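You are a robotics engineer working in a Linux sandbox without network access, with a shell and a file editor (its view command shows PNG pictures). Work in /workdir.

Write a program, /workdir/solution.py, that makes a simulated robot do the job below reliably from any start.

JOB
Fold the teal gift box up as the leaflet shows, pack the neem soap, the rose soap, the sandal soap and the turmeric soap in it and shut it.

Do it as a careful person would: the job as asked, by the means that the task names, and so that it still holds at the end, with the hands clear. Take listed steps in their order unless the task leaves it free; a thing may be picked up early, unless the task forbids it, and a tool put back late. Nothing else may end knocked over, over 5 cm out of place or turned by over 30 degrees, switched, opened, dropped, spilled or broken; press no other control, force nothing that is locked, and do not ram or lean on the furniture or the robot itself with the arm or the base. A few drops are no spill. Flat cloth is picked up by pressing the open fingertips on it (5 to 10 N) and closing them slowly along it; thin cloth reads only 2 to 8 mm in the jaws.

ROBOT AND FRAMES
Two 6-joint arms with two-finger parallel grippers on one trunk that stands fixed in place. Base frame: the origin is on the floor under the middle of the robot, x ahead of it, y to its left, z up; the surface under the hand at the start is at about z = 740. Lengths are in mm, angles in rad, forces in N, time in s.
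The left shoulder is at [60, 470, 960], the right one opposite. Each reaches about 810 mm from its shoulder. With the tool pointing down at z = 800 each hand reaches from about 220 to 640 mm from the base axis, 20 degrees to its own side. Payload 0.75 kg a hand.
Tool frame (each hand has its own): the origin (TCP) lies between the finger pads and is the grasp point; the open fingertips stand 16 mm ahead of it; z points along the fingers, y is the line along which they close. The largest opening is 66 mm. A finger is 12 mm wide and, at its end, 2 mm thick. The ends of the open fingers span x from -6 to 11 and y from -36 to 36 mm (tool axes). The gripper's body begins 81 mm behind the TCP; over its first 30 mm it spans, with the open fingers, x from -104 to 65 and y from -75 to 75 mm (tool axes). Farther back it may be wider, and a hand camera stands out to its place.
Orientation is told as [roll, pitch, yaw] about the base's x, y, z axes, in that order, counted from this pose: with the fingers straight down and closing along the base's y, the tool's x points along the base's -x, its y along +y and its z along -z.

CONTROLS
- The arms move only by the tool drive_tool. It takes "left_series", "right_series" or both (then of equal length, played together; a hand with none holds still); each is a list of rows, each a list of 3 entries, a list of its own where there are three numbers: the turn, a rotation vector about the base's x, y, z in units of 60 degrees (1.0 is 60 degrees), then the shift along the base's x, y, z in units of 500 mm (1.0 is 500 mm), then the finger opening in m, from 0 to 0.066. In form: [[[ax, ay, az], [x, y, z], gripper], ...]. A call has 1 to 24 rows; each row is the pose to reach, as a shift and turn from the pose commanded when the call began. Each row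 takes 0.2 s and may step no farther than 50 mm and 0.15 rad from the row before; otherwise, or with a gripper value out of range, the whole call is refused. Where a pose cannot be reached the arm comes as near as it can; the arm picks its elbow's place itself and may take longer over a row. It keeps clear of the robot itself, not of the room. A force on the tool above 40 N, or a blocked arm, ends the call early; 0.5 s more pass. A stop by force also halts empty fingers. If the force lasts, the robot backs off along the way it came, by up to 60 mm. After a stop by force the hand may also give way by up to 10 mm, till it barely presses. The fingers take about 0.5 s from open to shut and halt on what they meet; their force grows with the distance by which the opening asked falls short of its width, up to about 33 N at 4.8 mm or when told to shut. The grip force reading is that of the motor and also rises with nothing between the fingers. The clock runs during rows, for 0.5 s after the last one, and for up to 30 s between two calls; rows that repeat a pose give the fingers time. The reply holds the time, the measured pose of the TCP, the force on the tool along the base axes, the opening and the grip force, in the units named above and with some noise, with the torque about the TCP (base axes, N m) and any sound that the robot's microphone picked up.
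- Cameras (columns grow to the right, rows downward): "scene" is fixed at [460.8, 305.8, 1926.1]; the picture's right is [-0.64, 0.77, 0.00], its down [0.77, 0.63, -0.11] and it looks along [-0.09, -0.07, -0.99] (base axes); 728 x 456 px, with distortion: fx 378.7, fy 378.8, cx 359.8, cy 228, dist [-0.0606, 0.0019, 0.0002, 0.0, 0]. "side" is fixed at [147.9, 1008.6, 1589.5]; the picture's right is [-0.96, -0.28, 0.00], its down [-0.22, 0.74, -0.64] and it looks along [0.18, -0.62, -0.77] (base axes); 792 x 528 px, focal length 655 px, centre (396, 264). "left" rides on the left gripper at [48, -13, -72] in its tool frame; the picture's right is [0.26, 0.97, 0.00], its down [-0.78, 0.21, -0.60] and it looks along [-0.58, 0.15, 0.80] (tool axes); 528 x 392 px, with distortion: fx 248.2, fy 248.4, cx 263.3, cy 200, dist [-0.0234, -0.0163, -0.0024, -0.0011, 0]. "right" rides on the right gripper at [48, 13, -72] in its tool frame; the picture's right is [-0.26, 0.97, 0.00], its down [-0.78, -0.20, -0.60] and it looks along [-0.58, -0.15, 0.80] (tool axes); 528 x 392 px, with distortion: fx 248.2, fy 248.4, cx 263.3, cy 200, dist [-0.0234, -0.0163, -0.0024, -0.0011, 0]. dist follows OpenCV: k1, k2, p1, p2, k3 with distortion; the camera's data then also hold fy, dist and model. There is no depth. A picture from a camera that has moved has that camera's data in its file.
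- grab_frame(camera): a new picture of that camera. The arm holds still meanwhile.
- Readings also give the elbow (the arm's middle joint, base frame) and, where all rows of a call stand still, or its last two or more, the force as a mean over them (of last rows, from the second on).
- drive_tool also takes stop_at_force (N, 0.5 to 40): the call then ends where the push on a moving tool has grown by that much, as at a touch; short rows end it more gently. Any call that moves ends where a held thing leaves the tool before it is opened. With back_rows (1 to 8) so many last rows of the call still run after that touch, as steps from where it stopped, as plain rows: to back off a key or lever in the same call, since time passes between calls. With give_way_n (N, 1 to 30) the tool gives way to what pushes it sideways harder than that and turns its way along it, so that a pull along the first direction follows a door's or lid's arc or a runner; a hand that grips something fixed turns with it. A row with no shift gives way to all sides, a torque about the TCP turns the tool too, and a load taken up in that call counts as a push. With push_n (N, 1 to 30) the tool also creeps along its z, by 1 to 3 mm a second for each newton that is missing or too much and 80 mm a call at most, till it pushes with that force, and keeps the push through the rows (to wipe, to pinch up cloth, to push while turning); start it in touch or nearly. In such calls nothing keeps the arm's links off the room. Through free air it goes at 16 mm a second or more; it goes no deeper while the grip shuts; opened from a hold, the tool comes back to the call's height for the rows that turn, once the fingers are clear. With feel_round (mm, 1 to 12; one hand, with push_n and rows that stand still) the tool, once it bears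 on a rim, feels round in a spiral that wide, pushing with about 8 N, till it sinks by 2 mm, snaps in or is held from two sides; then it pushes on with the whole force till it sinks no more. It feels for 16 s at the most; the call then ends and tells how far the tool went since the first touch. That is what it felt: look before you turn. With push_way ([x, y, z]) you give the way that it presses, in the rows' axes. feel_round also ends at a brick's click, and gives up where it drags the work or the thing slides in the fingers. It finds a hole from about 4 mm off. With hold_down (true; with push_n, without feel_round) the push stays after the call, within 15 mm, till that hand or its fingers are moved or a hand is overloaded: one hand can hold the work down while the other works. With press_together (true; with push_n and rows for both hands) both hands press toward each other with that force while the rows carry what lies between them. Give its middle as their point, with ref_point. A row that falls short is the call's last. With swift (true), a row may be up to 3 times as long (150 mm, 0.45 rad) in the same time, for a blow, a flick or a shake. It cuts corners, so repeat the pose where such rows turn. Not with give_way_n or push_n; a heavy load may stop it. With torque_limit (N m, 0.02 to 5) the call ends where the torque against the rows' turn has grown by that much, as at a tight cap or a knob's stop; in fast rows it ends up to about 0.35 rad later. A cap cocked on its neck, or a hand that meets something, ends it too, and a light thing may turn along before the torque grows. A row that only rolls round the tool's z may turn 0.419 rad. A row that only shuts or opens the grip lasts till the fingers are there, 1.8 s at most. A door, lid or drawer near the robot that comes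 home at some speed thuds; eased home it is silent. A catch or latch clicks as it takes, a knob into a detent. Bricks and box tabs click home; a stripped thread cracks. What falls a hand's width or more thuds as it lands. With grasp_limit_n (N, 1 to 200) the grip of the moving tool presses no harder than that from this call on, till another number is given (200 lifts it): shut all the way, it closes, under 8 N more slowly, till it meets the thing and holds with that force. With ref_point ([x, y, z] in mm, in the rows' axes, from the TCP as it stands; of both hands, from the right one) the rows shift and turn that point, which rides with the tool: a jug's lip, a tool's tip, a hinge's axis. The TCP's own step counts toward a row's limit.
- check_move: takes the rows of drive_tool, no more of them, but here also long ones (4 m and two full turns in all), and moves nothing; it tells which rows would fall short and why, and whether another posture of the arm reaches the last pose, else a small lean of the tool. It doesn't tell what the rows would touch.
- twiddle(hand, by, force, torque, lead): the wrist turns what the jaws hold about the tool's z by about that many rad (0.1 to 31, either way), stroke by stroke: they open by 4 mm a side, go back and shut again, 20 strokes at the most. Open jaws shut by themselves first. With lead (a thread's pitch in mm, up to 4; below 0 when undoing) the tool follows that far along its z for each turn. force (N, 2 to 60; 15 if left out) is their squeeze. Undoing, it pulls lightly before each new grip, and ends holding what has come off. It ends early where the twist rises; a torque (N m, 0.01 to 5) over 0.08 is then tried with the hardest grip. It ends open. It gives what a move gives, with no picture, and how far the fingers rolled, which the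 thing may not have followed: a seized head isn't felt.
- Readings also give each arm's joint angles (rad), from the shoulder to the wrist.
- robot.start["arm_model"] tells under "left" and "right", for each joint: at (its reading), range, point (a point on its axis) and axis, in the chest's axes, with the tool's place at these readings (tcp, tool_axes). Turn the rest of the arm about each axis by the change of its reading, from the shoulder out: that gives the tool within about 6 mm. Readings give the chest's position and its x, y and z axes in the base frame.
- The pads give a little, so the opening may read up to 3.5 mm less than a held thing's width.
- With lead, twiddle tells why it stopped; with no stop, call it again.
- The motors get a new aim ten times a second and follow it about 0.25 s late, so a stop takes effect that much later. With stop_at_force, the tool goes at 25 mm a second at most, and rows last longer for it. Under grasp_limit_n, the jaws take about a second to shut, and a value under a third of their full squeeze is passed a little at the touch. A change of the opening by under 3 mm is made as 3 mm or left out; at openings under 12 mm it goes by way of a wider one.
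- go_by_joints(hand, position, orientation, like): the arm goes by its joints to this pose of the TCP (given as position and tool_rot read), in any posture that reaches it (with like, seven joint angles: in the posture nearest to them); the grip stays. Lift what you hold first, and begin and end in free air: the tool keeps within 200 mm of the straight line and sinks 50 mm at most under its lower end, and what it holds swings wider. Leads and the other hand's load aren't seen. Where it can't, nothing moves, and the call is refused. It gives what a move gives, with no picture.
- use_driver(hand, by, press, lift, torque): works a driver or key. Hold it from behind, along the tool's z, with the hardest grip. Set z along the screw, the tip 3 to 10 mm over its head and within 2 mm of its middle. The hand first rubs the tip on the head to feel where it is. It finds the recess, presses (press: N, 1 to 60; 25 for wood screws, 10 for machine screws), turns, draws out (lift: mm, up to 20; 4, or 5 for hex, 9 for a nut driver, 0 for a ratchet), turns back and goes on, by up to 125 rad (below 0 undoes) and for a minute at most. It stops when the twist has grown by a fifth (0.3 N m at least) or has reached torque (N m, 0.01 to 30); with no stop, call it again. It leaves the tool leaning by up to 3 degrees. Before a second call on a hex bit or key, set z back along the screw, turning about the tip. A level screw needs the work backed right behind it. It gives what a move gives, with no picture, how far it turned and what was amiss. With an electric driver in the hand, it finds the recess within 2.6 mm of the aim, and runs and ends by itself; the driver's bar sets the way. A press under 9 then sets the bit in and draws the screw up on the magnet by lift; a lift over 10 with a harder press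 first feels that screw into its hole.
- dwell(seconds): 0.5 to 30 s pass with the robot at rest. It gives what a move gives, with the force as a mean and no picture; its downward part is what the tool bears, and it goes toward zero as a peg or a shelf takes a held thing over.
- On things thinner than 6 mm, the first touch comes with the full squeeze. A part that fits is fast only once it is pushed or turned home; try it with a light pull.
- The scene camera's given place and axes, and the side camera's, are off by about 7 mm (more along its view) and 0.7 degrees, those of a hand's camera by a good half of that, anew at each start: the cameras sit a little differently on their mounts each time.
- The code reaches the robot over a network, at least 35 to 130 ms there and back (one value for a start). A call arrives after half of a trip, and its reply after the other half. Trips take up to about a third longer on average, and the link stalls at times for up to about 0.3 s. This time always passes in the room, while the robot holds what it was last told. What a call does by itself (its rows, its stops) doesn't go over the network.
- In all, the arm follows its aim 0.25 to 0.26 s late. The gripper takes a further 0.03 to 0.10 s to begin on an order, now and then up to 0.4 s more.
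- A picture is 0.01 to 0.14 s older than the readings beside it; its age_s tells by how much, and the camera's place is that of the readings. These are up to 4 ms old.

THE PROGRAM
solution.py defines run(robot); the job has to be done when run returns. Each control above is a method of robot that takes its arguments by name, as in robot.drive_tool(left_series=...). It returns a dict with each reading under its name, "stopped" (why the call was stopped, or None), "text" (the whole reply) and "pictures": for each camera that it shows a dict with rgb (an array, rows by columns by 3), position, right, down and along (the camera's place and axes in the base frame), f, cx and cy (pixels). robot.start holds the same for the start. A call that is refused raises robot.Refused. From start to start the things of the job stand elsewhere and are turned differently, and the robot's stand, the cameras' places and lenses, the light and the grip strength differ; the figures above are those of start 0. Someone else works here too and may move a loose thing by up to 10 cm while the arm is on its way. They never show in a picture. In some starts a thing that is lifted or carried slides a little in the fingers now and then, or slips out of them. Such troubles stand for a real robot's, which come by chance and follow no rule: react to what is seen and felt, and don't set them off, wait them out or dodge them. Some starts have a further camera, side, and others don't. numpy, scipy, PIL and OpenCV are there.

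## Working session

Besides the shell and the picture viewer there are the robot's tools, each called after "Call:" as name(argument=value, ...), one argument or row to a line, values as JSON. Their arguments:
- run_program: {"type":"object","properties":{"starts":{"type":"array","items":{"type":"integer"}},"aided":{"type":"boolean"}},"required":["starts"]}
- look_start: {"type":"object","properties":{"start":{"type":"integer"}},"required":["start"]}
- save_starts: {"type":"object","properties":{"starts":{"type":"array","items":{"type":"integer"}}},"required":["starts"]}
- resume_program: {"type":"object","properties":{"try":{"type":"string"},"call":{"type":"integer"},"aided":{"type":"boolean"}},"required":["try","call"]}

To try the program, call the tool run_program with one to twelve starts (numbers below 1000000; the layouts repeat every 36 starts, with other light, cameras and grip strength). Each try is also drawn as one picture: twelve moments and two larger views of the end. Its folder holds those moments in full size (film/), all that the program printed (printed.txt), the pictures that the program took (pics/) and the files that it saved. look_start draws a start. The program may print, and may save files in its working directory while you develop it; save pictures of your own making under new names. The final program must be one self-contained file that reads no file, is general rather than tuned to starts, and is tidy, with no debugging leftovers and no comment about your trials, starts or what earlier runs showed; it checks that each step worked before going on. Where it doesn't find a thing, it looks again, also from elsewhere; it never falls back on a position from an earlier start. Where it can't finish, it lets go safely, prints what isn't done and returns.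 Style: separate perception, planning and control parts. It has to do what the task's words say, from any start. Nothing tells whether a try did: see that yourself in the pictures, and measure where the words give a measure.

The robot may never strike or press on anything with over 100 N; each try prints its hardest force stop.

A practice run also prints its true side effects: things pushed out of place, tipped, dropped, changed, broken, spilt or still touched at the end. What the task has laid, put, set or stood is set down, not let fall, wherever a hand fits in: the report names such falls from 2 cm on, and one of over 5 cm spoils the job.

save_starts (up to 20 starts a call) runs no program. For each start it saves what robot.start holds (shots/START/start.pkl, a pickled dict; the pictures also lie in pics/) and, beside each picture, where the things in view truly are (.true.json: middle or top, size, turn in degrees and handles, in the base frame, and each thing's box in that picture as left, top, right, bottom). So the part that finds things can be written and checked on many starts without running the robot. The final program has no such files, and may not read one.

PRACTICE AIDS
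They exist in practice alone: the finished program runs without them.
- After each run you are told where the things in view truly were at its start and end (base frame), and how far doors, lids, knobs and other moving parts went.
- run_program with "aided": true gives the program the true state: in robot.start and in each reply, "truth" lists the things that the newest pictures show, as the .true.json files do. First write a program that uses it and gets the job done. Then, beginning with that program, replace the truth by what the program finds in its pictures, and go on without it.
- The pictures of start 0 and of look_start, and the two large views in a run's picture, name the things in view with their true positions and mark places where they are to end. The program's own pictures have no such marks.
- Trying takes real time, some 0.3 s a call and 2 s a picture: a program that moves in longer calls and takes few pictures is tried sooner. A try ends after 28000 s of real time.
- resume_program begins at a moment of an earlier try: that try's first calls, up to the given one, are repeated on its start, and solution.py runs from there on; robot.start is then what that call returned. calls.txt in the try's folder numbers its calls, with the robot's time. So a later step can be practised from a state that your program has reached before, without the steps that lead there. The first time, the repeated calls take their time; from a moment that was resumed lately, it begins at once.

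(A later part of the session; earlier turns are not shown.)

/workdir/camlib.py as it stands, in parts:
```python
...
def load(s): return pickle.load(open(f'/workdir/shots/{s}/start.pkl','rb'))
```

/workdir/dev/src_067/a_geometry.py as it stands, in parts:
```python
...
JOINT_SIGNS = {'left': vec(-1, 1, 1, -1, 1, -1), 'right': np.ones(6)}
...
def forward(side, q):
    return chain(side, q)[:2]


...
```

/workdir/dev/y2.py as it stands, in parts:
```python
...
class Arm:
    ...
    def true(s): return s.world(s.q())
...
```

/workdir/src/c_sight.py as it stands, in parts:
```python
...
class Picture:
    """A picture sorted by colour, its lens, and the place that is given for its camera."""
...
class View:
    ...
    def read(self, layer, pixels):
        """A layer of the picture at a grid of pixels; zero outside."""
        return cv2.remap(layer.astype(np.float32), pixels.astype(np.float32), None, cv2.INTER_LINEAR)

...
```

```bash
cd /workdir/src; cat f_job.py
```

```text
# ======================================================================================
# The job
# ======================================================================================

FLIPS = (1, -1)
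EARS = {'right': ('right front ear', 'left front ear'), 'left': ('right back ear', 'left back ear')}
OTHER = {'left': 'right', 'right': 'left'}
# Poses of the box that suit the stages of the work.
FOR_RIGHT_SIDE, FOR_FRONT, FOR_SOAPS = vec(355, -25, 25), vec(345, -30, 95), vec(335, -10, 85)
FOR_RIGHT_WING, FOR_LEFT_WING, FOR_LID = vec(340, -10, 112), vec(345, -5, 72), vec(330, 30, 90)


class Job:
    def __init__(self, robot):
        self.link = Link(robot)
        self.arms = self.link.arms
        self.eyes = Eyes(self.link, self.arms)
        self.box = self.eyes.box
        self.parked = set()

    # ---- Getting ready for a step

    def take(self, side, alone=True):
        """The arm for a step; the other one gets out of its way."""
        if alone:
            self.park(OTHER[side])
        self.parked.discard(side)
        return self.arms[side]

    def park(self, *sides):
        for side in sides:
            if side not in self.parked:
                self.arms[side].park()
                self.parked.add(side)

    def placed(self, ways):
        return [way.placed(self.box.pose) for way in ways]

    def trays(self):
        return [self.eyes.tray]

    def ready(self, steps, usual, angles=None, also_clear_of=()):
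        """An option for each of the steps; the box is moved first where that is needed."""
        angles = {**self.box.angles, **(angles or {})}
        trays = self.trays() + list(also_clear_of)
        for ease, room in ((0.09, 4), (0.06, 0), (0.04, 0), (0.02, -5)):
            chosen = [self.planner.choose(options, self.box.pose, ease) for options in steps]
            if None not in chosen and self.planner.clearance(self.box.pose, angles, trays)[0] > room:
                return chosen
            if max(self.box.angles['left side'], self.box.angles['right side']) > 55:
                self.carry(self.planner.box_place(steps, angles, trays, usual))
            else:
                self.slide(self.planner.box_place(steps, angles, trays, self.box.pose, turnable=False))
        raise Unfinished('the box cannot be brought within reach')

    def slide(self, goal):
        """Drags the flat blank under a pressing finger."""
        options = [Option(side, [holding_way(u, v, 0, flip)], None)
                   for side in SHOULDER for flip in FLIPS for u, v in ((40, 50), (40, -50), (150, 50), (150, -50))]
        option = max(options, key=lambda o: self.planner.comfort(o, [self.box.pose, goal]).min())
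        arm, way = self.take(option.side), option.ways[0]._replace(push=-6 * UP)
        arm.press(way.placed(self.box.pose), 60)
        arm.follow([way.placed(goal)], step=12)
        arm.lift()
        self.box.pose = goal
        self.eyes.look(option.side)

    def carry(self, goal):
        """Moves the box over the table by one of its sides."""
        option, path = self.planner.carrying(self.box, goal, self.trays())
        arm = self.take(option.side)
        self.grip(arm, option.ways[0], 25)
        arm.follow([option.ways[0].placed(pose) for pose in path], step=15, spin=0.07)
        arm.let_go()
        self.box.pose = path[-1]
        self.eyes.look(option.side)
        trace('carried', option.side, goal, self.box.pose)

    def grip(self, arm, way, force, gap=30):
        way = way.placed(self.box.pose).opened(gap)
        arm.travel(way.backed(APPROACH), 70)
        arm.reach(way)
        arm.pinch(force)

    def slide_tray(self, goal, via=()):
        arm, here = self.take('right'), self.eyes.tray
        yaw = np.degrees(np.arctan2(*(here[:2] - SHOULDER['right'][:2])[::-1]))
        arm.press(tray_way(here, yaw), 80)
        stops = [here, *via, goal]
        arm.follow([tray_way(pose, yaw) for a, b in zip(stops, stops[1:]) for pose in np.linspace(a, b, 6)[1:]], step=12)
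        arm.lift()
        self.eyes.tray = goal
        self.eyes.look_at_tray()
        trace('tray', goal, self.eyes.tray)

    # ---- The steps

    def look_round(self):
        self.park('left', 'right')
        self.planner = Planner(self.eyes.survey())
        self.home = self.eyes.tray.copy()

    def make_room(self):
        flat, sides_up = dict.fromkeys(CREASES, 0.0), {**dict.fromkeys(CREASES, 0.0), 'left side': 90, 'right side': 90}
        boxes = [(FOR_RIGHT_SIDE, flat)] + [(pose, sides_up) for pose in np.linspace(FOR_RIGHT_SIDE, FOR_FRONT, 6)]
        poses, clear = self.planner.tray_places(self.eyes.tray, boxes)
        goal = poses[np.argmax(20 * np.minimum(clear, 35) - np.linalg.norm(poses - self.eyes.tray, axis=1))]
        self.slide_tray(goal, [vec(self.eyes.tray[0], *goal[1:])])

    def angle(self, name):
        return self.box.angles[name] + (self.box.angles['wall top'] if name == 'inner wall' else 0)

    def fold(self, name, side, usual, least, beyond=160):
        """Creases a panel beyond upright, till it stands at the least angle by itself."""
        reach = {'side': 35, 'wall': 15, 'wing': 12, 'flap': 40}[name[-4:]]
        levers = [Lever(name, along, flip) for along in (-reach, 0, reach) for flip in FLIPS]
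        options = [Option(side, lever.keys(), lever, 500) for lever in levers]
        for _ in range(10):
            trace(name, self.angle(name), self.box.pose)
            if self.angle(name) >= least:
                return
            lever = self.ready([options], usual, {name: 90})[0].choice
            arm = self.take(side)
            try:
                if self.angle(name) < 11:
                    self.prise(arm, lever, self.angle(name))
                else:
                    self.bend(arm, lever, self.angle(name), beyond)
            except Blocked as why:
                trace('blocked', why)
                arm.let_go(WIDEST)
            self.eyes.look(side, name)
        raise Unfinished(f'the {name} does not stay up')

    def land(self, arm, lever, behind, tilt, gap):
        arm.press(lever.way(behind, tilt, gap).placed(self.box.pose), 65)

    def leave(self, arm, lever, behind, tilt):
        """Frees the panel while the heel still holds the card, and draws back."""
        arm.state = arm.state._replace(gap=arm.width())
        arm.follow(self.placed([lever.way(behind, tilt, WIDEST)]), jaw=8)
        arm.follow(self.placed([lever.way(behind, tilt, WIDEST, 3), lever.way(behind, tilt, WIDEST, 25),
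                                lever.way(behind, 15, WIDEST, 60)]), step=20)

    def prise(self, arm, lever, angle):
        behind, tilt = lever.close, -3 if angle < 2.5 else 0
        gap = lever.depth + behind + 4
        self.land(arm, lever, behind, tilt, gap)
        arm.follow(self.placed([lever.way(behind, tilt, gap - 4.5).opened(20)]), grasp_limit_n=11)
        self.link.wait(0.5)
        trace('  closed', arm.width() - lever.depth)
        if arm.width() < lever.depth + behind - 11:   # the toe has slipped over the edge
            return self.leave(arm, lever, behind, 0)
        arm.follow(self.placed(lever.prising(behind, tilt, arm.width())))
        self.link.wait(4)
        peek(self, '  tilted', arm)
        self.leave(arm, lever, behind, 47)

    def bend(self, arm, lever, angle, goal):
        behind = min(0.78 * lever.depth, WIDEST - 5 - lever.depth * cos(angle))
        self.land(arm, lever, behind, 0, WIDEST - 1)
        arm.follow(self.placed(lever.bending(behind, angle, goal)), jaw=4, grasp_limit_n=16)
        self.link.wait(4)
        peek(self, '  bent')
        self.leave(arm, lever, behind, lever.TILT)

    def fold_sides(self):
        self.fold('left side', 'left', self.box.pose, 82)
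        self.fold('right side', 'right', FOR_RIGHT_SIDE, 82)

    def ear_options(self, name, side):
        stops = np.linspace(np.clip(self.box.angles[name], -12, 0), 152, 5)
        return [Option(side, with_approach(ear_ways(name, self.box.angles, flip, stops)), flip) for flip in FLIPS]

    def holding_options(self, side, u, lean):
        return [Option(side, [holding_way(u, v, lean, flip)], None) for flip in FLIPS for v in ((0,) if 0 < u < 60 else (-30, 0, 30))]

    def hold(self, option):
        arm = self.take(option.side, alone=False)
        arm.press(option.ways[0].placed(self.box.pose), 80)
        return arm

    def fold_ears(self):
        steps = {side: [self.ear_options(name, side) for name in names] for side, names in EARS.items()}
        holds = {'right': self.holding_options('left', 185, 20), 'left': self.holding_options('right', -145, -25)}
        self.ready([*steps['right'], *steps['left'], *holds.values()], FOR_FRONT)
        for side, names in EARS.items():
            for _ in range(3):
                todo = [name for name in names if self.box.angles[name] < 76]
                if not todo:
                    break
                hold, *options = self.ready([holds[side]] + [self.ear_options(name, side) for name in todo], FOR_FRONT)
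                self.park(side)
                holder = self.hold(hold)
                for name, option in zip(todo, options):
                    self.fold_ear(self.take(side, alone=False), name, option.choice)
                holder.lift()
            else:
                raise Unfinished('the ears do not stay in')

    def fold_ear(self, arm, name, flip):
        def ways(start, end):
            return ear_ways(name, self.box.angles, flip, np.linspace(start, end, int(abs(end - start) / 8) + 2))

        start = max(-12, self.box.angles[name])
        self.grip(arm, ways(start, 152)[0], 25, 38)
        arm.follow(self.placed(ways(start, 152)[1:]), spin=0.145)
        self.link.wait(3)
        arm.follow(self.placed(ways(152, 92)[1:]), spin=0.145)
        arm.let_go()
        self.eyes.look(arm.side, name)
        trace(name, self.box.angles[name], self.box.angles[PANELS[name].parent], self.box.pose)

    def front_is_locked(self):
        return self.box.angles['front wall'] > 80 and self.angle('inner wall') > 165

    def fold_front(self):
        self.fold('inner wall', 'right', FOR_FRONT, 55, 115)
        for _ in range(4):
            hold, raising, rolling = self.ready([
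                self.holding_options('left', 48, 45),
                [Option('right', with_approach(wall_raising_ways(self.box.angles, flip)[0][::4]), flip) for flip in FLIPS],
                [Option('right', Roller(flip).keys(), Roller(flip)) for flip in FLIPS]], FOR_FRONT)
            self.park('right')
            holder, arm = self.hold(hold), self.take('right', alone=False)
            try:
                if self.box.angles['front wall'] < 14:
                    self.raise_wall(arm, raising.choice)
                self.roll_in(arm, rolling.choice)
            except Blocked as why:
                trace('blocked', why)
                arm.let_go(WIDEST)
            self.park('right')
            holder.lift()
            self.eyes.look('left', 'inner wall')
            peek(self, 'front')
            if self.front_is_locked():
                return
            stop()
        raise Unfinished('the inner wall does not lock')

    def raise_wall(self, arm, flip):
        up, back = wall_raising_ways(self.box.angles, flip)
        self.grip(arm, up[0], 20)
        arm.follow(self.placed(up[1:]))
        self.link.wait(2)
        arm.follow(self.placed(back))
        arm.let_go()
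        self.eyes.look(arm.side, 'front wall')
        peek(self, 'raised'); keep(self, 'raised')

    def roll_in(self, arm, roller):
        wall = self.box.angles['front wall']
        start = roller.behind_wall(wall).placed(self.box.pose)
        arm.travel(start, 100)
        arm.reach(start)
        arm.follow(self.placed(roller.standing(wall)), step=10)
        self.also = ['left']
        peek(self, 'standing', arm)
        ways = self.placed(roller.tucking())
        for part in (ways[:2], ways[2:4], ways[4:6], ways[6:]):
            arm.follow(part, jaw=3, step=4, spin=0.06, grasp_limit_n=200)
            peek(self, 'tuck', arm)
        keep(self, 'tucked')
        arm.follow(self.placed([roller.astride(10, 11, -10).opened(0)] * 3))
        peek(self, 'pinched', arm)
        for tilt in (-5, 0, 5):
            arm.follow(self.placed([roller.astride(9, 13, tilt).opened(0)]), spin=0.04)
            peek(self, f'rock {tilt}', arm)
        arm.relax()
        arm.let_go(30, 60)
        peek(self, 'free', arm); stop()

    def pack_soaps(self):
        places = [[Option('right', [soap_way(vec(u, v + off, CARD), 90, flip, 44)], flip) for flip in FLIPS]
                  for u, v, off in SOAP_PLACES]
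        poses, clear = self.planner.tray_places(self.eyes.tray, [(FOR_SOAPS, self.box.angles)])
        near = np.linalg.norm(poses[:, :2] - SHOULDER['right'][:2], axis=1) < 490
        goal = poses[near][np.argmax((20 * np.minimum(clear, 25) - np.linalg.norm(poses - self.eyes.tray, axis=1))[near])]
        chosen = self.ready(places, FOR_SOAPS, also_clear_of=[goal])
        if np.linalg.norm(goal - self.eyes.tray) > 25:
            self.slide_tray(goal)
        for (u, v, off), option in zip(SOAP_PLACES, chosen):
            self.pack_soap(self.eyes.loose_soaps()[0], option.ways[0], off)

    def pack_soap(self, soap, down, off):
        arm, down = self.take('right'), down.placed(self.box.pose)
        length_in_hand = np.sign((turn(UP, self.box.pose[2]) @ Y) @ down.R[:, 0])
        picks = [soap_way(soap[:3] * (1, 1, 0) + UP * (TABLE + TRAY_FLOOR), soap[2], flip, 56) for flip in FLIPS]
        pick = min(picks, key=lambda way: abs(inverse('right', way.p, way.R)[5]))
        pick = Way(pick.p + pick.R[:, 0] * off * length_in_hand, pick.R, pick.gap)
        arm.travel(pick, 60)
        arm.reach(pick)
        arm.pinch(14)
        trace('soap', arm.width())
        arm.travel(down.opened(0), 72)
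        arm.reach(down.shifted(UP * 25).opened(0))
        arm.follow([down.opened(0)], step=10)
        peek(self, 'down', arm)
        arm.follow([down.opened(45)] * 2 + [down.opened(45).backed(60)])
        trace(*[(n[:4], turn(UP, -self.box.pose[2]) @ (vec(*t['centre']) - place(self.box.pose, 0 * X)), t['yaw'], t['tilt']) for n, t in truth(self.link, 'right').items() if n.endswith('soap')])

    def fold_lid_edges(self):
        self.fold('right wing', 'left', FOR_RIGHT_WING, 85, 157)
        self.fold('left wing', 'left', FOR_LEFT_WING, 42, 88)
        self.fold('flap', 'left', FOR_LEFT_WING, 42, 88)

    def raise_lid(self, arm, flip):
        up, back = lid_raising_ways(self.box.angles, flip)
        self.grip(arm, up[0], 20)
        arm.follow(self.placed(up[1:]), step=20)
        self.link.wait(3)
        arm.follow(self.placed(back), step=20)
        arm.let_go(40)
        self.eyes.look('left', 'lid')
        peek(self, 'lid rests')

    def shut_lid(self):
        front, raising, _ = self.ready([
            [Option('right', [front_holding_way()] + flap_tucking_ways()[::5], None)],
            [Option('left', with_approach(lid_raising_ways(self.box.angles, flip)[0][::5]), flip) for flip in FLIPS],
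            [Option('left', lid_lowering_ways(30, 1)[::3], None)]], FOR_LID)
        self.park('left')
        left, right = self.take('left', alone=False), self.hold(front)
        if self.box.angles['back wall'] < 20:
            self.raise_lid(left, raising.choice)
        keep(self, 'lidup')
        self.close_lid(left, right)

    def close_lid(self, left, right):
        ways = self.placed(lid_lowering_ways(self.box.angles['back wall'], self.box.angles['lid']))
        left.travel(ways[0], 190)
        left.reach(ways[0])
        self.also = ['right']
        for part in (ways[1:9], ways[9:16], ways[16:19], ways[19:23], ways[23:]):
            left.follow(part, step=12)
            peek(self, 'lowering', left)
        keep(self, 'wings')
        self.tuck_flap(left, right)

    def tuck_flap(self, left, right):
        first = flap_tucking_ways()[0].placed(self.box.pose)
        clear = right.aim().shifted(UP * 3)
        right.follow([clear, clear.backed(90), first.shifted(UP * 45), first.shifted(UP * 20), first])
        peek(self, 'on flap', right)
        self.box.pose[:2] = place(self.box.pose, -6 * X)[:2]   # the backing fingers push the box a little
        back = backing_way()
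        left.follow(self.placed([lid_pushing_way(90, 61, 0, 0).shifted(vec(80, 0, 20)), back.shifted(vec(45, 0, 40)), back.shifted(X * 16)]))
        left.follow(self.placed([back]), step=4)
        peek(self, 'backed', left); keep(self, 'backed')
        ways = self.placed(flap_tucking_ways())
        for part in (ways[:6], ways[6:11], ways[11:16], ways[16:]):
            right.follow(part, step=8)
            peek(self, 'flap', right)
        self.link.wait(5)
        right.lift(100)
        peek(self, 'up')
        left.follow([left.aim().backed(100)])
        peek(self, 'shut')
        self.link.wait(25)
        peek(self, 'later')
```

```bash
cd /workdir/src; cat z_dev.py y_true.py x_run.py mock.py; cat ../dev/p0.py ../dev/p1.py ../dev/p4.py ../dev/lay.py ../camlib.py ../mont.py
```

```text
# ---- development only
import os, pickle, types
np.set_printoptions(linewidth=220, suppress=True, precision=0)
Room = namedtuple('Room', 'near right stand')
MOCK = lambda r: type(r).__name__ == 'Mock'
NAMES = {n: 'teal gift box ' + n.replace('wing', 'lid wing').replace('flap', 'lid flap') for n in CREASES}
def trace(*a): print(*[round(float(x), 1) if isinstance(x, (float, np.floating)) else x for x in a])
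class Counting:
    def __init__(s, robot): s.robot, s.n, s.start, s.verbose, s.F = robot, 0, robot.start, 0, 0
    def __getattr__(s, name):
        def call(**kw):
            r = getattr(s.robot, name)(**kw); s.n += 1
            if name != 'grab_frame':
                t = [l for l in r['text'].split('\n') if any(w in l.lower() for w in ('heard', 'reach'))]
                if getattr(s, 'verbose', 0) == 1 and r['stopped']: print('  stop', s.n, [k for k in kw if 'series' in k], s.F, r['left_force'], r['right_force'])
                s.F = r['left_force'], r['right_force']
                if t or (r['stopped'] and 'left the tool' not in r['stopped']): print('  !!', s.n, (r['stopped'] or '')[:90], t)
            return r
        return call
def truth(link, cam='scene'):
    return {t['name']: t for t in link.robot.grab_frame(camera=cam)['truth']}
def peek(job, tag, arm=None):
    th = truth(job.link); o = ''
    for cam in getattr(job, 'also', ()): th.update(truth(job.link, cam))
    b = th.get('teal gift box', {})
    if arm: o = f"err {turn(UP, -job.box.pose[2]) @ (arm.measured().p - arm.aim().p)} w {arm.width()}/{arm.state.gap:.0f} grip {arm.grip_force()} F {turn(UP, -job.box.pose[2]) @ job.link.readings[arm.side + '_force']}"
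    now = {n: th[f]['now'] for n, f in NAMES.items() if f in th}; seen = job.__dict__.setdefault('shown', {})
    print(job.link.robot.n, tag, o, '|', *[int(v) for v in b.get('centre', [])], b.get('yaw', -90) + 90, ' '.join(''.join(w[0] for w in n.split()) + f'={v:.0f}' for n, v in now.items() if abs(v - seen.get(n, 0)) > 0.9))
    if NAMES['lid'] in th and b and th[NAMES['lid']]['centre'][2] > 750: print('     lid at', turn(UP, -job.box.pose[2]) @ (vec(*th[NAMES['lid']]['centre']) - b['centre']))
    seen.update({n: v for n, v in now.items() if abs(v - seen.get(n, 0)) > 0.9})
class Stop(Exception): pass
def stop(): raise Stop
def keep(job, name):
    arms = {k: {f: tuple(v) if f == 'state' else v for f, v in a.__dict__.items() if f != 'link'} for k, a in job.arms.items()}
    pickle.dump((job.link.robot.n, arms, job.box.pose, job.box.angles, job.eyes.tray, job.home, tuple(job.planner.room), job.parked), open(name + '.pkl', 'wb')); print('KEPT', name, job.link.robot.n)
def restore(job, path):
    job.link.robot.n, arms, job.box.pose, job.box.angles, job.eyes.tray, job.home, room, job.parked = pickle.load(open(f'/workdir/runs/{path}.pkl', 'rb'))
    job.planner = Planner(Room(*room))
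    for k, d in arms.items(): job.arms[k].__dict__.update(d); job.arms[k].state = Arm.State(*d['state'])
    if MOCK(job.link.robot.robot): job.link.robot.robot.restore(job)
def anew(job, n):
    """After restore, at a later call of the same try."""
    job.link.robot.n = n; job.parked = set()
    for a in job.arms.values():
        a.state = a.state._replace(gap=min(WIDEST, a.width()), heading=np.zeros(6)); a.relax()
    job.eyes.look()
class Eyes:
    """True state instead of perception."""
    def __init__(s, link, arms):
        s.link, s.arms = link, arms; s.box = types.SimpleNamespace(pose=vec(0, 0, 0), angles=dict.fromkeys(CREASES, 0.0))
        arms['left'].offsets, arms['right'].offsets = vec(-0.2, 4.6, -10.7, -13.8, -2.5, -27) / 1000, vec(7.3, 4.8, -4.3, -32.9, 12.7, 14) / 1000
        arms['left'].shift, arms['right'].shift = vec(0, 0, 0.5), vec(0, 0, 0.3)
    def look(s, side=None, name=None):
        if MOCK(s.link.robot.robot): return s.link.robot.robot.look(s, name)
        s.th = th = truth(s.link)
        if side and ('teal gift box' not in th or (name and NAMES[name] not in th)): th.update(truth(s.link, side))
        s.box.angles.update({n: th[f]['now'] for n, f in NAMES.items() if f in th})
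        if 'teal gift box' in th: b = th['teal gift box']; s.box.pose = vec(*b['centre'][:2], (b['yaw'] + 180) % 360 - 90)
        if NAMES['lid'] in th and NAMES['back wall'] not in th:
            w = np.arange(0, 95.); z = 741.4 + 48 * sin(w) + 61.5 * sin(w + s.box.angles['lid']); s.box.angles['back wall'] = w[np.argmin(abs(z - th[NAMES['lid']]['centre'][2]))]
        if 'guest soap tray' in th: t = th['guest soap tray']; s.tray = vec(*t['centre'][:2], t['yaw'])
    def look_at_tray(s): s.look()
    def survey(s):
        s.look(); x, y, _ = s.box.pose; return Room(x - 165, y - 560, (x + 130, y + 230))
    def loose_soaps(s):
        s.look()
        if MOCK(s.link.robot.robot): return [s.tray + (45, 50, 0)]
        return [vec(*t['centre'][:2], t['yaw']) for n, t in s.th.items() if n.endswith(' soap') and outside(vec(*t['centre'])[None], s.box.pose, vec(133, 203))[0] > 0]
def run(robot):
    job = Job(Counting(robot))
    restore(job, '064_start9/wings'); job.also = ['right']
    job.arms['left'].follow(job.placed([lid_pushing_way(90, 58, 0, 0), lid_pushing_way(90, 61, 0, 0)]), step=8)
    job.tuck_flap(job.arms['left'], job.arms['right'])
import os,sys,pickle,json,glob,runpy,numpy as np
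sys.path.insert(0,'/workdir/dev')
import kin as K
from scipy.spatial.transform import Rotation as Rot
class Mock:
    class Refused(Exception): pass
    def __init__(s,n):
        s.start=pickle.load(open(f'/workdir/shots/{n}/start.pkl','rb')); s.th={}
        for f in glob.glob(f'/workdir/shots/{n}/pics/*.true.json'):
            for t in json.load(open(f))['things']: s.th[t['name']]=t
        s.r=dict(s.start); s.r['text']=''; s.t=0; s.calls=0; s.q={h:K.joints(s.r,h) for h in K.SH}; s.first=True; s.gap=99
    def restore(s,job):
        s.first=False
        for h,a in job.arms.items(): s.put(h,a.commanded)
        job.link.readings=dict(s.r)
    def look(s,eyes,name):
        b=eyes.box; a=b.angles
        if s.first:
            t=s.th['teal gift box']; b.pose=np.array([*t['centre'][:2],t['yaw']+90.]); s.first=False
            c=np.mean([v['centre'] for n,v in s.th.items() if n.endswith(' soap')] or [[430,b.pose[1]-340,0]],0); t=s.th.get('guest soap tray',{'centre':c,'yaw':45}); eyes.tray=np.array([*t['centre'][:2],t['yaw']],float)
        if name is None: return
        if 'ear' in name: a[name]=87
        elif name=='front wall': a[name]=22
        elif name=='flap' and a['back wall']>10: a.update({'back wall':90,'lid':60,'flap':50})
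        elif name=='lid': a.update({'back wall':30,'lid':1}) if a['lid']<5 else a.update({'back wall':90,'lid':90})
        elif name=='inner wall' and a['front wall']>10: a.update({'front wall':90,'wall top':90,name:90})
        else: a[name]=24 if a[name]<11 else 52 if a[name]<30 else 88 if a[name]<60 else 92
    def put(s,h,q):
        s.q[h]=q; p,R=K.fk(h,q); s.r[h+'_position']=p; s.r[h+'_tool_rot']=Rot.from_matrix(R@K.R0).as_euler('xyz'); s.r[h+'_joint angles']=np.insert(q*K.SG[h],2,0)
    def hull(s,h):
        grid=lambda xs,ys,zs:np.array([[x,y,z] for x in np.linspace(*xs) for y in np.linspace(*ys) for z in np.linspace(*zs)])
        if not hasattr(s,'H'): s.H=np.r_[grid((-37,25,4),(-75,75,9),(-72,-103,3)),grid((40,62,2),(-28,28,4),(-73,-93,2)),grid((-114,-40,5),(-22,22,3),(-96,-145,4)),grid((-35,35,4),(-40,40,4),(-103,-230,7)),grid((-15,15,2),(-40,40,3),(16,-60,4))]
        p,R=K.fk(h,s.q[h]); return p+s.H@R.T
    def drive_tool(s,**kw):
        from scipy.spatial import cKDTree
        for h in K.SH:
            ser=kw.get(h+'_series')
            if not ser: continue
            assert len(ser)<=24
            p0,R0=K.fk(h,s.q[h]); lp,lR=p0,R0; o='left' if h=='right' else 'right'; T=cKDTree(s.hull(o)); worst=[99,99]
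            for a,d,g in ser:
                p=p0+np.array(d)*500; R=Rot.from_rotvec(np.array(a)*np.pi/3).as_matrix()@R0
                assert np.linalg.norm(p-lp)<50 and Rot.from_matrix(R@lR.T).magnitude()<0.15 and 0<=g<=0.066,(p-lp,Rot.from_matrix(R@lR.T).magnitude(),g)
                q=K.ik(h,p,R,s.q[h])
                if K.margin(q)<0: print('MOCK out of reach',h,p,q); continue
                s.put(h,q); lp,lR=p,R; s.r[h+'_width']=max(g*1000,55) if kw.get('grasp_limit_n')==11 else g*1000; P=s.hull(h)
                worst=np.minimum(worst,[T.query(P,distance_upper_bound=60)[0].min(),np.maximum(P[:,0]-183,P[:,2]-830).min()])
            if worst[0]<18 or worst[1]<4: print('MOCK close',h,p,worst)
            n=len(ser)
        s.t+=0.5+0.2*n; s.calls+=1; s.r['time']=s.t; return dict(s.r)
    def dwell(s,seconds): assert 0.5<=seconds<=30; s.t+=seconds; return dict(s.r)
    def grab_frame(s,camera): return {'pictures':s.r['pictures'],'truth':[],'text':''}
if __name__=='__main__':
    os.chdir('/tmp')
    for n in sys.argv[1:]:
        m=Mock(int(n)); runpy.run_path('/workdir/solution.py')['run'](m); print('mock ok',n,m.calls,'calls',round(m.t),'s')
import sys,time,pickle,json,glob; sys.path.insert(0,'/workdir'); sys.path.insert(0,'/workdir/dev')
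exec(''.join(open('/workdir/src/'+f).read() for f in('a_geometry.py','b_box.py','c_sight.py')))
np.set_printoptions(linewidth=220,suppress=True,precision=1)
def mount_of(start,h):
    c=Picture(h,start['pictures'][h]); R=Rotation.from_euler('xyz',start[h+'_tool_rot']).as_matrix()@FINGERS_DOWN
    return R.T@(c.p-start[h+'_position']),R.T@c.R
def draw(pics,x,reach=2,zoom=1):
    out=[]
    for v in views_of(pics,x):
        im=cv2.resize(v.picture.rgb[...,::-1].astype(np.uint8),None,fx=zoom,fy=zoom,interpolation=cv2.INTER_CUBIC); sh=Shape(x)
        for P in sh.polygons(): cv2.polylines(im,[np.int32(((v.pixels(along_outline(P,10))+.5)*zoom-.5)*8)],True,(0,255,255),1,cv2.LINE_AA,3)
        for t in sh.match(v,reach).target: cv2.circle(im,tuple(np.int32((t+.5)*zoom)),1,(0,0,255),-1)
        out.append(im)
    return out
exec(open('/workdir/dev/p0.py').read())
from lay import L; import camlib
for s in range(36):
    st=camlib.load(s); pics=[Picture('scene',st['pictures']['scene'])]; t=time.time()
    x=np.zeros(47); x[:2]=350,150; x=search_table(pics,x); t1=time.time()-t
    sp=np.zeros(47); sp[:3]=50,50,10
    f=fit_edges(pics,x,x,sp,(4,3,2)); b=L[s]['teal gift box']
    print(s,f.x[:3]-[*b['centre'][:2],b['yaw']+90],(f.x-x)[:3],f.agreeing,f.contradicted,round(t1,1),round(time.time()-t-t1,2),end=' | ' if s%2==0 else '\n')
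exec(open('/workdir/dev/p0.py').read())
from lay import L; import camlib
T=[]; C={}; E=[]
for s in range(36):
    st=camlib.load(s); pics=[Picture('scene',st['pictures']['scene'])]; th=L[s]; b=th['teal gift box']['centre']
    v=views_of(pics,np.zeros(47))[0]; Yl=from_above(v,pics[0].yellow.clip(0,60))
    xs,ys=GRID[:,0,0],GRID[0,:,1]
    px=np.mean(Yl[:,(ys>-250)&(ys<500)],1); py=np.mean(Yl[(xs>260)&(xs<620)],0)
    near=xs[1:-1][np.argmax((px[2:]-px[:-2])[xs[1:-1]<330])]; right=ys[1:-1][np.argmax((py[2:]-py[:-2])[ys[1:-1]<-150])]
    E.append((int(near),int(near-b[0]),int(right-b[1])))
    if 'guest soap tray' in th and s%3!=1:
        c=np.array(th['guest soap tray']['centre']); g=np.stack(np.meshgrid(np.arange(180,-180,-2.),np.arange(180,-180,-2.),[0],indexing='ij'),-1)[:,:,0]+c
        im=v.read(pics[0].rgb,v.pixels(g)); f=cv2.GaussianBlur(im,(0,0),1); red=(f[...,0]-f[...,1])/f.sum(2); red-=np.median(red)
        T.append(np.vstack([im[...,::-1],np.dstack([np.clip(128+red*5000,0,255)]*3)]))
print(E)
cv2.imwrite('/tmp/m.png',np.vstack([np.hstack(T[i:i+8]) for i in (0,8)]))
import sys; sys.path.insert(0,'..')
import json,glob,numpy as np,pickle
L={}
for s in range(36):
    th={}
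    for f in glob.glob(f'/workdir/shots/{s}/pics/*.true.json'):
        for t in json.load(open(f))['things']: th[t['name']]=t
    L[s]=th
if __name__=='__main__':
    for s,th in L.items():
        b=th.get('teal gift box'); t=th.get('guest soap tray')
        st=pickle.load(open(f'/workdir/shots/{s}/start.pkl','rb'))
        print(s,b and (b['centre'][:2],round(b['yaw']+90)),t and (t['centre'][:2],round(t['yaw'])),'side' in st['pictures'])
import numpy as np, cv2, json, pickle
def project(cam,P):
    P=np.asarray(P,float); d=P-np.asarray(cam['position'],float)
    z=d@np.asarray(cam['along']); x=(d@np.asarray(cam['right']))/z; y=(d@np.asarray(cam['down']))/z
    k=cam.get('dist')
    if k is not None:
        k1,k2,p1,p2,k3=k; r2=x*x+y*y; g=1+k1*r2+k2*r2*r2+k3*r2**3
        x,y=x*g+2*p1*x*y+p2*(r2+2*x*x), y*g+p1*(r2+2*y*y)+2*p2*x*y
    return np.stack([cam['f']*x+cam['cx'],cam.get('fy',cam['f'])*y+cam['cy']],-1)
def topview(cam,x0,x1,y0,y1,z,res=1.0):
    xs=np.arange(x1,x0,-res); ys=np.arange(y1,y0,-res)
    X,Y=np.meshgrid(xs,ys,indexing='ij')
    uv=project(cam,np.stack([X,Y,np.full_like(X,z)],-1)).astype(np.float32)
    return cv2.remap(cam['rgb'],uv[...,0],uv[...,1],cv2.INTER_CUBIC)
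def load(s): return pickle.load(open(f'/workdir/shots/{s}/start.pkl','rb'))
import sys,cv2,numpy as np,os
# usage: mont.py out cols scale files...
out,cols,sc=sys.argv[1],int(sys.argv[2]),float(sys.argv[3]); fs=sys.argv[4:]
W,H=int(528*sc),int(392*sc); ims=[]
for f in fs:
    im=cv2.imread(f); k=min(W/im.shape[1],H/im.shape[0]); im=cv2.resize(im,None,fx=k,fy=k,interpolation=cv2.INTER_CUBIC if k>1 else cv2.INTER_AREA)
    c=np.zeros((H,W,3),np.uint8); c[:min(H,im.shape[0]),:min(W,im.shape[1])]=im[:H,:W]
    cv2.putText(c,os.path.basename(f)[:-4],(4,16),0,0.55,(0,255,255),2); ims.append(c)
while len(ims)%cols: ims.append(np.zeros((H,W,3),np.uint8))
cv2.imwrite(out,np.vstack([np.hstack(ims[i:i+cols]) for i in range(0,len(ims),cols)]))
```

```bash
cd /workdir; python3 mont.py /tmp/m.png 2 1.4 start0/pics/000_scene.png start0/pics/000_side.png start0/pics/000_left.png start0/pics/000_right.png; ls runs | tail -8; ls runs/067_start9; cat start0/pics/000_scene.json; python3 dev/lay.py; cat shots/0/pics/*scene.true.json | head -c 5000
```

```text
060_start9
061_start9
062_start9
063_start9
064_start9
065_start9
066_start9
067_start9
backed.pkl
calls.txt
film
film.png
pics
printed.txt
solution.py
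{"position": [460.8, 305.8, 1926.1], "right": [-0.637, 0.7708, 0.0], "down": [0.7657, 0.6328, -0.1148], "along": [-0.0885, -0.0731, -0.9934], "f": 378.7, "cx": 359.8, "cy": 228.0, "fy": 378.8, "dist": [-0.0606, 0.0019, 0.0002, 0.0, 0], "model": "radial", "age_s": 0.09}0 ([265.0, 215.0], 4) ([362.0, -186.0], 62) True
1 ([298.0, 138.0], 2) ([437.0, -183.0], -20) True
2 ([301.0, 260.0], -17) ([447.0, -33.0], -90) True
3 ([389.0, 271.0], 3) None True
4 ([370.0, 152.0], 20) None True
5 ([331.0, 87.0], 12) ([460.0, -211.0], 77) True
6 ([270.0, 233.0], 0) ([382.0, -133.0], -39) True
7 ([345.0, 65.0], 11) ([429.0, -233.0], -84) True
8 ([321.0, 195.0], -6) ([355.0, -153.0], 154) True
9 ([342.0, 49.0], -5) ([428.0, -280.0], 167) True
10 ([274.0, 34.0], 7) None True
11 ([308.0, 143.0], -11) None True
12 ([326.0, 158.0], 19) None True
13 ([273.0, 226.0], 20) ([405.0, -55.0], -39) True
14 ([406.0, 202.0], 0) ([414.0, -99.0], -171) True
15 ([318.0, 172.0], 6) ([464.0, -211.0], -124) True
16 ([285.0, 234.0], 15) None True
17 ([325.0, 98.0], 0) ([446.0, -199.0], -146) True
18 ([291.0, 197.0], 2) ([399.0, -121.0], -46) True
19 ([275.0, 112.0], -30) None True
20 ([309.0, 156.0], 7) ([364.0, -203.0], -137) True
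21 ([366.0, 105.0], 7) ([427.0, -243.0], -115) True
22 ([402.0, 149.0], 9) ([524.0, -159.0], 28) True
23 ([417.0, 279.0], 0) ([500.0, -74.0], 136) True
24 ([373.0, 129.0], 4) ([526.0, -161.0], 48) True
25 ([324.0, 86.0], 4) ([373.0, -306.0], 19) True
26 ([366.0, 149.0], -7) ([373.0, -230.0], 91) True
27 ([310.0, 192.0], 5) ([413.0, -131.0], 22) True
28 ([349.0, 144.0], -5) None True
29 ([362.0, 219.0], -7) ([461.0, -124.0], -61) True
30 ([356.0, 162.0], 14) ([381.0, -198.0], -135) True
31 ([266.0, 201.0], 7) ([351.0, -97.0], 98) True
32 ([270.0, 199.0], 0) ([375.0, -104.0], -135) True
33 ([409.0, 319.0], 4) None True
34 ([290.0, 170.0], -11) ([462.0, -126.0], 81) True
35 ([292.0, 153.0], 16) None True
{"time_s": 0.0, "things": [{"name": "teal gift box", "centre": [265.0, 215.0, 741.0], "size": [203.0, 133.0, 3.0], "yaw": -86.0, "tilt": 0, "foot_top_z": [740.0, 743.0], "box": [336, 167, 413, 239]}, {"name": "neem soap", "centre": [388.0, -247.0, 754.0], "size": [70.0, 40.0, 21.0], "yaw": 155.0, "tilt": 0, "foot_top_z": [744.0, 765.0], "box": [224, 131, 250, 152]}, {"name": "teal gift box inside", "top": [266.0, 216.0, 743.0], "size": [176.0, 96.0], "yaw": -86.0}, {"name": "rose soap", "centre": [428.0, -173.0, 754.0], "size": [70.0, 40.0, 21.0], "yaw": 150.0, "tilt": 0, "foot_top_z": [744.0, 765.0], "box": [233, 155, 260, 175]}, {"name": "sandal soap", "centre": [297.0, -199.0, 754.0], "size": [70.0, 40.0, 21.0], "yaw": 148.0, "tilt": 0, "foot_top_z": [744.0, 765.0], "box": [255, 119, 280, 139]}, {"name": "turmeric soap", "centre": [336.0, -124.0, 754.0], "size": [70.0, 40.0, 21.0], "yaw": 154.0, "tilt": 0, "foot_top_z": [744.0, 765.0], "box": [264, 142, 290, 163]}, {"name": "teal gift box right back ear", "centre": [363.0, 96.0, 741.0], "handles": [[383.0, 102.0, 741.0]],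 "moves": "turns", "axis": [0.07, -1.0, 0.0], "pivot": [336.0, 94.0, 741.0], "now": 0.0, "shut_open": [90.0, 0.0], "box": [317, 192, 336, 214]}, {"name": "teal gift box right side", "centre": [273.0, 90.0, 741.0], "moves": "turns", "axis": [-1.0, -0.07, 0.0], "pivot": [271.0, 114.0, 741.0], "now": 0.0, "shut_open": [90.0, 0.0], "box": [324, 166, 360, 200]}, {"name": "teal gift box back wall", "centre": [355.0, 222.0, 741.0], "moves": "turns", "axis": [0.07, -1.0, 0.0], "pivot": [331.0, 220.0, 741.0], "now": -0.0, "shut_open": [90.0, 0.0], "box": [328, 201, 389, 251]}, {"name": "teal gift box right lid wing", "centre": [451.0, 113.0, 741.0], "handles": [[463.0, 99.0, 741.0]], "moves": "turns", "axis": [-1.0, -0.07, 0.0], "pivot": [447.0, 130.0, 741.0], "now": 0.0, "shut_open": [90.0, 0.0], "box": [299, 215, 327, 244]}, {"name": "guest soap tray", "centre": [362.0, -186.0, 747.0], "size": [190.0, 220.0, 14.0], "yaw": 62.0, "tilt": 0, "foot_top_z": [740.0, 754.0], "box": [216, 109, 300, 186]}, {"name": "teal gift box lid", "centre": [440.0, 227.0, 741.0], "moves": "turns", "axis": [0.07, -1.0, 0.0], "pivot": [379.0, 223.0, 741.0], "now": -0.0, "shut_open": [90.0, 0.0], "box": [305, 215, 379, 283]}, {"name": "teal gift box right front ear", "centre": [181.0, 84.0, 741.0], "handles": [[158.0, 87.0, 741.0]], "moves": "turns", "axis": [-0.07, 1.0, 0.0], "pivot": [210.0, 85.0, 741.0], "now": -0.0, "shut_open": [90.0, 0.0]}, {"name": "teal gift box front wall", "centre": [174.0, 209.0, 741.0], "moves": "turns", "axis": [-0.07, 1.0, 0.0], "pivot": [198.0, 211.0, 741.0], "now": -0.0, "shut_open": [90.0, 0.0], "box": [361, 162, 418, 204]}, {"name": "teal gift box lid flap", "centre": [521.0, 233.0, 741.0], "handles": [[534.0, 233.0, 741.0]], "moves": "turns", "axis": [0.07, -1.0, 0.0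], "pivot": [502.0, 231.0, 741.0], "now": 0.0, "shut_open": [90.0, 0.0], "box": [302, 248, 354, 290]}, {"name": "teal gift box left back ear", "centre": [346.0, 347.0, 741.0], "handles": [[367.0, 338.0, 741.0]], "moves": "turns", "axis": [0.07, -1.0, 0.0], "pivot": [319.0, 346.0, 741.0], "now": 0.0, "shut_open": [90.0, 0.0], "box": [381, 239, 403, 259]}]}
```

View /tmp/m.png

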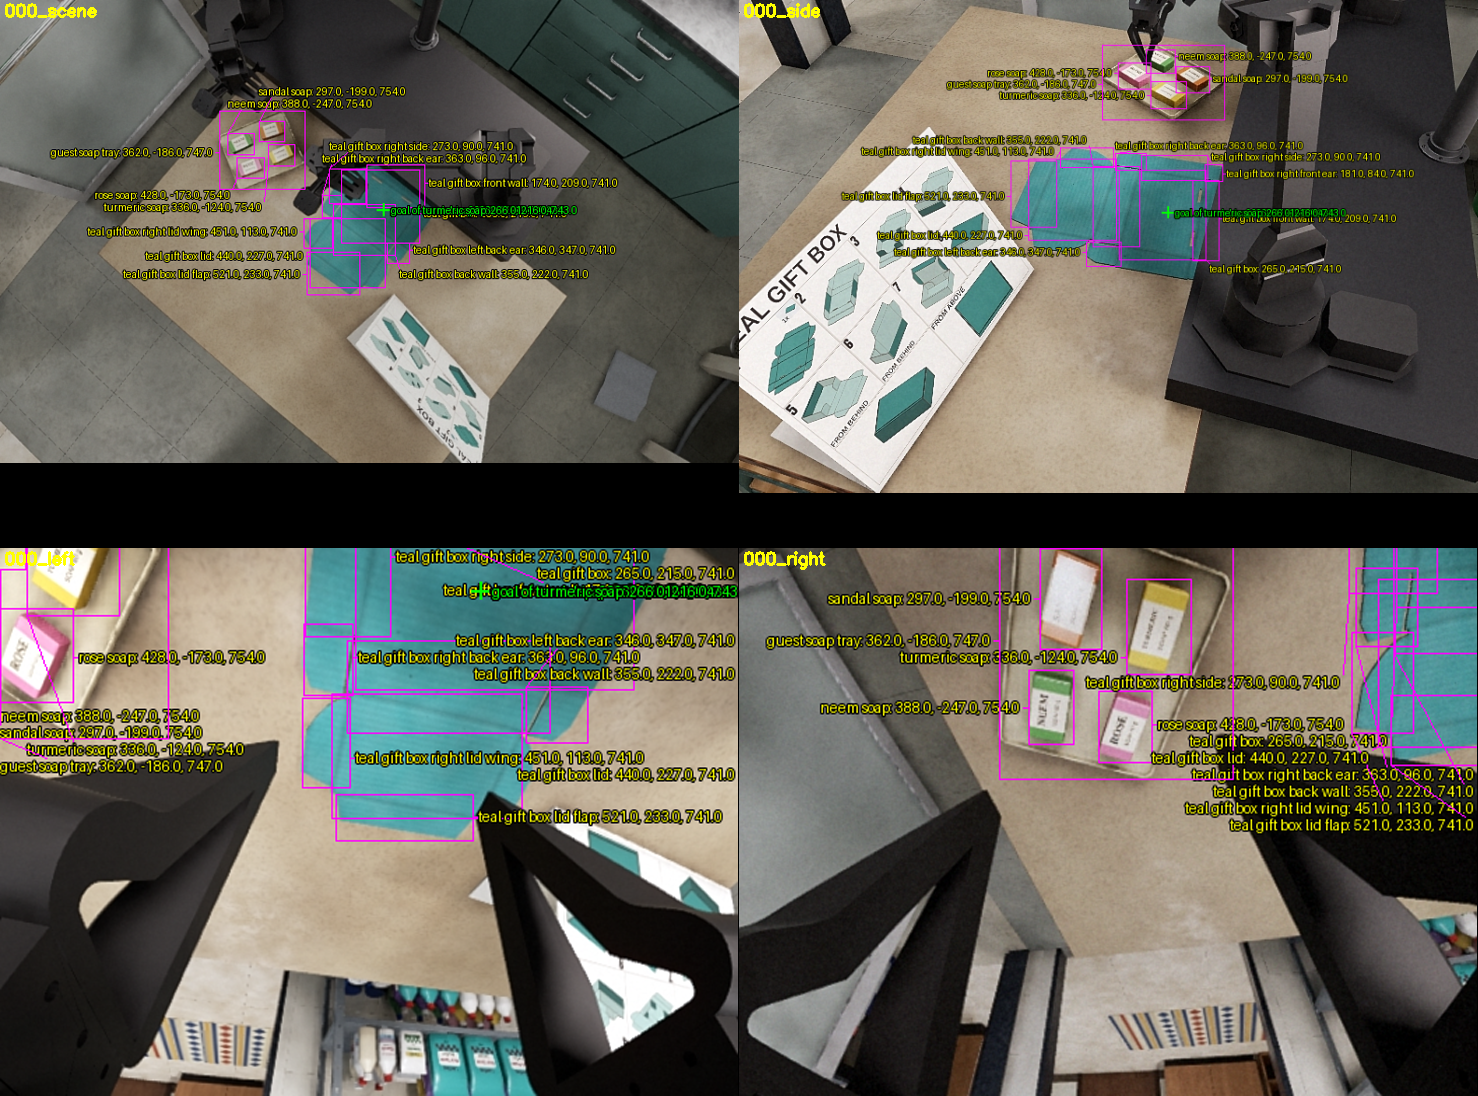

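```bash
cd /workdir; cat dev/design.py; ls dev; head -20 runs/067_start9/calls.txt; ls runs/067_start9/pics | head; python3 - <<'E'
import pickle
s=pickle.load(open('/workdir/shots/0/start.pkl','rb')); print([k for k in s]); print(s['text'][:1500])
E
```

```text
exec(open('/workdir/dev/p0.py').read()); exec(open('/workdir/src/d_plan.py').read())
import camlib,copy
Room=namedtuple('Room','near right stand'); pl=Planner(Room(150,-500,(410,290)))
st=camlib.load(9)
def vway(x,y,h,az,lean):
    a=turn(UP,az)@X; return Way(vec(x,y,TABLE+h),axes(a*sin(lean)-UP*cos(lean),np.cross(UP,a)),66)
sil=np.flatnonzero(panel_at(RIM_POINT+6*RIM_OUTWARD)<0)
PRI=np.r_[50,50,10,3,3,3,5,5,5,15,15,15,50,50,50.]
for h,s in (('left',1),('right',-1)):
    mt=mount_of(st,h); pic=Picture(h,st['pictures'][h],mt)
    free=cv2.erode(np.uint8(cv2.morphologyEx(np.uint8(pic.light>75),cv2.MORPH_OPEN,np.ones((25,25)))),np.ones((9,9))); free[:120]=1; free[280:]=0
    def info(way,pose):
        pic.joints=inverse(h,way.p,way.R); x=np.zeros(47); x[:3]=pose; sh=Shape(x); P=sh.rim(sil,np.ones(len(sil))); v=View(pic,np.zeros(12))
        ok=(v.read(free,v.pixels(P)[None])[0]>.9)&((P-v.p)@v.R[:,2]>30)&(P[:,0]>200)
        if ok.sum()<25: return None
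        P=P[ok]; uv=v.pixels(P); t=v.pixels(P+np.cross(UP,RIM_OUTWARD[sil][ok]@turn(UP,pose[2]).T))-uv; n=t[:,::-1]*(1,-1); n/=np.linalg.norm(n,axis=1)[:,None]
        g=np.array([((v.pixels(P+e*.1)-uv)*n).sum(1)*10 for e in np.eye(3)]).T
        J=[g[:,0],g[:,1],(g*np.cross(UP,P-place(pose,0*X))).sum(1)*np.pi/180]+[((View(pic,e*.1).pixels(P)-uv)*n).sum(1)*10 for e in np.eye(12)]
        J=np.array(J).T; F=J[:,3:9]*[.25,.25,.25,.8,.8,.8]
        return J.T@np.linalg.solve(F@F.T+0.8**2*np.eye(len(J)),J)
    poses=[(345,40,-25),(345,40,15)]
    work=[]
    for x,y,az,lean in [(380,130*s,0,0),(380,130*s,90,0),(250,20*s,0,0),(440,60*s,0,0),(350,-40*s,0,0),(350,30*s,-90*s,45)]:
        w=vway(x,y,16,az,lean); q=inverse(h,w.p,w.R); p,R=forward(h,q); G=np.zeros((6,15)); G[0,0]=G[1,1]=-1; G[:3,2]=-np.cross(UP,p-vec(345,40,740))*np.pi/180
        for i in range(6):
            p2,R2=forward(h,q+np.eye(6)[i]*1e-3); G[:3,9+i]=p2+R2@TIP-p-R@TIP; G[3:,9+i]=turn_between(R,R2)*1000
        work.append(G/np.array([.7,.7,.5,5,5,15])[:,None])
    W=sum(G.T@G for G in work)/len(work)
    C=[]
    for x in (240,300,360,420,480):
      for y in (300,220,140,60,-20,-100):
        for hh in (90,160,260):
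          for az in range(-180,180,30):
            for lean in (-20,0,25):
                w=vway(x,y*s,hh,az,lean)
                if abs(inverse(h,w.p,w.R)[5])>2.3 or pl.comfort(Option(h,[Way(w.p-UP*TABLE,w.R,66)],None),[0,0,0])[0]<0.2: continue
                I=[info(w,p) for p in poses]
                if all(i is not None for i in I): C.append(((x,y*s,hh,az,lean),np.array(I)))
    ww=vway(270,400*s,340,-79*s,-10); I0=np.array([info(ww,p) for p in poses])+np.diag(PRI**-2.)
    A=np.array([c[1] for c in C]); print(h,len(C))
    for n in (4,5,6,8):
        S=[]
        for it in range(n*4):
            if len(S)==n: S.pop(0)
            cost=np.einsum('ij,cpji->c',W,np.linalg.inv(I0+A[S].sum(0)+A))/2; cost[S]=1e9; S.append(int(np.argmin(cost)))
        cov=np.linalg.inv(I0+A[S].sum(0))[0]; print(n,round(cost.min(),2),[C[i][0] for i in S],np.sqrt(np.mean([np.diag(G@cov@G.T) for G in work],0))*[.7,.7,.5,5,5,15])
cal.pkl
cal3.pkl
calfit.py
calfit2.py
calfit3.py
carve.py
colours.py
design.py
e10.py
e11.py
e12.py
e13.py
e14.py
e15.py
e16.py
e17.py
e18.py
e19.py
e2.py
e20.py
e21.py
e22.py
e23.py
e24.py
e3.py
e4.py
e5.py
e6.py
e7.py
e8.py
e9.py
fitk.py
fitk2.py
fitk3.py
fitplay.py
flatfit.py
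flex.py
hull.npy
kin.py
lay.py
meas.py
mock.py
mosaic.npy
p0.py
p1.py
p2.py
p3.py
p4.py
src_067
tops.py
x0.py
x1.py
y0.py
y1.py
y2.py
y3.py
y4.py
1 5.0 s drive_tool
2 7.4 s drive_tool
3 7.5 s grab_frame
4 11.3 s drive_tool
5 12.4 s drive_tool
6 13.2 s drive_tool
7 14.6 s drive_tool
8 18.2 s drive_tool
9 19.7 s drive_tool
10 19.8 s grab_frame
11 23.4 s drive_tool
12 26.6 s drive_tool
13 27.8 s drive_tool
14 28.5 s drive_tool
15 30.1 s drive_tool
16 30.9 s drive_tool
17 31.9 s dwell
18 36.1 s drive_tool
19 40.7 s dwell
20 42.5 s drive_tool
617_right.json
617_right.png
620_scene.json
620_scene.png
621_right.json
621_right.png
624_scene.json
624_scene.png
625_right.json
625_right.png
['stopped', 'text', 'time', 'left_position', 'left_tool_rot', 'left_force', 'left_moment', 'left_width', 'left_grip_force', 'left_joint angles', 'left_elbow', 'right_position', 'right_tool_rot', 'right_force', 'right_moment', 'right_width', 'right_grip_force', 'right_joint angles', 'right_elbow', 'chest position', 'chest axes', 'pictures', 'arm_model']
time: 0.0
left_position: [329.9, 128.1, 1029.8]
left_tool_rot: [0.01, 0.009, -0.001]
left_force: [0.0, 0.6, 0.2]
left_moment: [0.04, 0.02, -0.01]
left_width: 65.9
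left_grip_force: 0.0
left_joint angles: [0.902, 0.272, 0.0, 1.309, 0.0, 1.573, 0.901]
left_elbow: [146.0, 361.0, 1233.0]
right_position: [312.0, -166.9, 1059.5]
right_tool_rot: [-0.007, 0.007, 0.0]
right_force: [0.1, -0.8, -0.1]
right_moment: [0.01, -0.01, 0.0]
right_width: 65.9
right_grip_force: 0.1
right_joint angles: [0.876, 0.126, 0.0, 1.415, 0.0, 1.611, 0.874]
right_elbow: [122.1, -396.1, 1250.2]
chest position: [-0.1, -0.0, 960.1]
chest axes: [[1.0, -0.0004, 0.0], [0.0004, 1.0, 0.0], [0.0, 0.0, 1.0]]
```

```bash
cd /workdir; cat > dev/p5.py <<'E'
exec(open('/workdir/dev/p0.py').read())
import camlib
N=['neem','rose','sandal','turmeric']; H={(n,c):np.zeros((200,200)) for n in N+['guest','all'] for c in('scene','hand')}; crops=[]
for s in range(36):
    st=camlib.load(s)
    for h in('left','right'):
        p,R=forward(h,np.delete(st[h+'_joint angles'],2)*JOINT_SIGNS[h]); assert np.linalg.norm(p-st[h+'_position'])<1.5,(s,h)
    for cam in('scene','right'):
        pic=Picture(cam,st['pictures'][cam]); f=cv2.GaussianBlur(pic.rgb,(0,0),.6); S=f.sum(2)+30
        a,b=(f[...,0]-f[...,1])/S,(f[...,1]-f[...,2])/S; m=pic.is_table&(pic.light>100)
        a,b=a-np.median(a[m]),b-np.median(b[m]); k='scene' if cam=='scene' else 'hand'
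        H['all',k]+=np.histogram2d(-b[m],a[m],200,[[-.3,.3]]*2)[0]
        for t in json.load(open(f'shots/{s}/pics/000_{cam}.true.json' if glob.glob(f'shots/{s}/pics/000_*') else glob.glob(f'shots/{s}/pics/*{cam}.true.json')[0]))['things']:
            n=t['name'].split()[0]
            if (n,k) in H and 'box' in t:
                l,u,r,d=t['box']; H[n,k]+=np.histogram2d(-b[u:d,l:r].ravel(),a[u:d,l:r].ravel(),200,[[-.3,.3]]*2)[0]
                if n=='guest' and cam=='right' and len(crops)<12 and u>=0: crops.append(cv2.resize(pic.rgb[:200,100:430,::-1],(300,182)))
rows=[]
for k in('scene','hand'):
    r=[]
    for n in N+['guest','all']:
        im=cv2.applyColorMap(np.uint8(np.log1p(H[n,k])/np.log1p(H[n,k].max())*255),cv2.COLORMAP_INFERNO)
        for g in range(0,200,33): im[g+1,::3]=120; im[::3,g+1]=120
        cv2.putText(im,n,(3,14),0,.5,(255,255,255)); r.append(im)
    rows.append(np.hstack(r))
rows+= [np.hstack(crops[i:i+4]).astype(np.uint8) for i in (0,4,8)]
cv2.imwrite('/tmp/m.png',np.vstack(rows))
E
python3 dev/p5.py
```

```text
Traceback (most recent call last):
  File "/workdir/dev/p5.py", line 27, in <module>
    cv2.imwrite('/tmp/m.png',np.vstack(rows))
                             ~~~~~~~~~^^^^^^
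ValueError: all the input array dimensions except for the concatenation axis must match exactly, but along dimension 1, the array at index 0 has size 1200 and the array at index 4 has size 900
```

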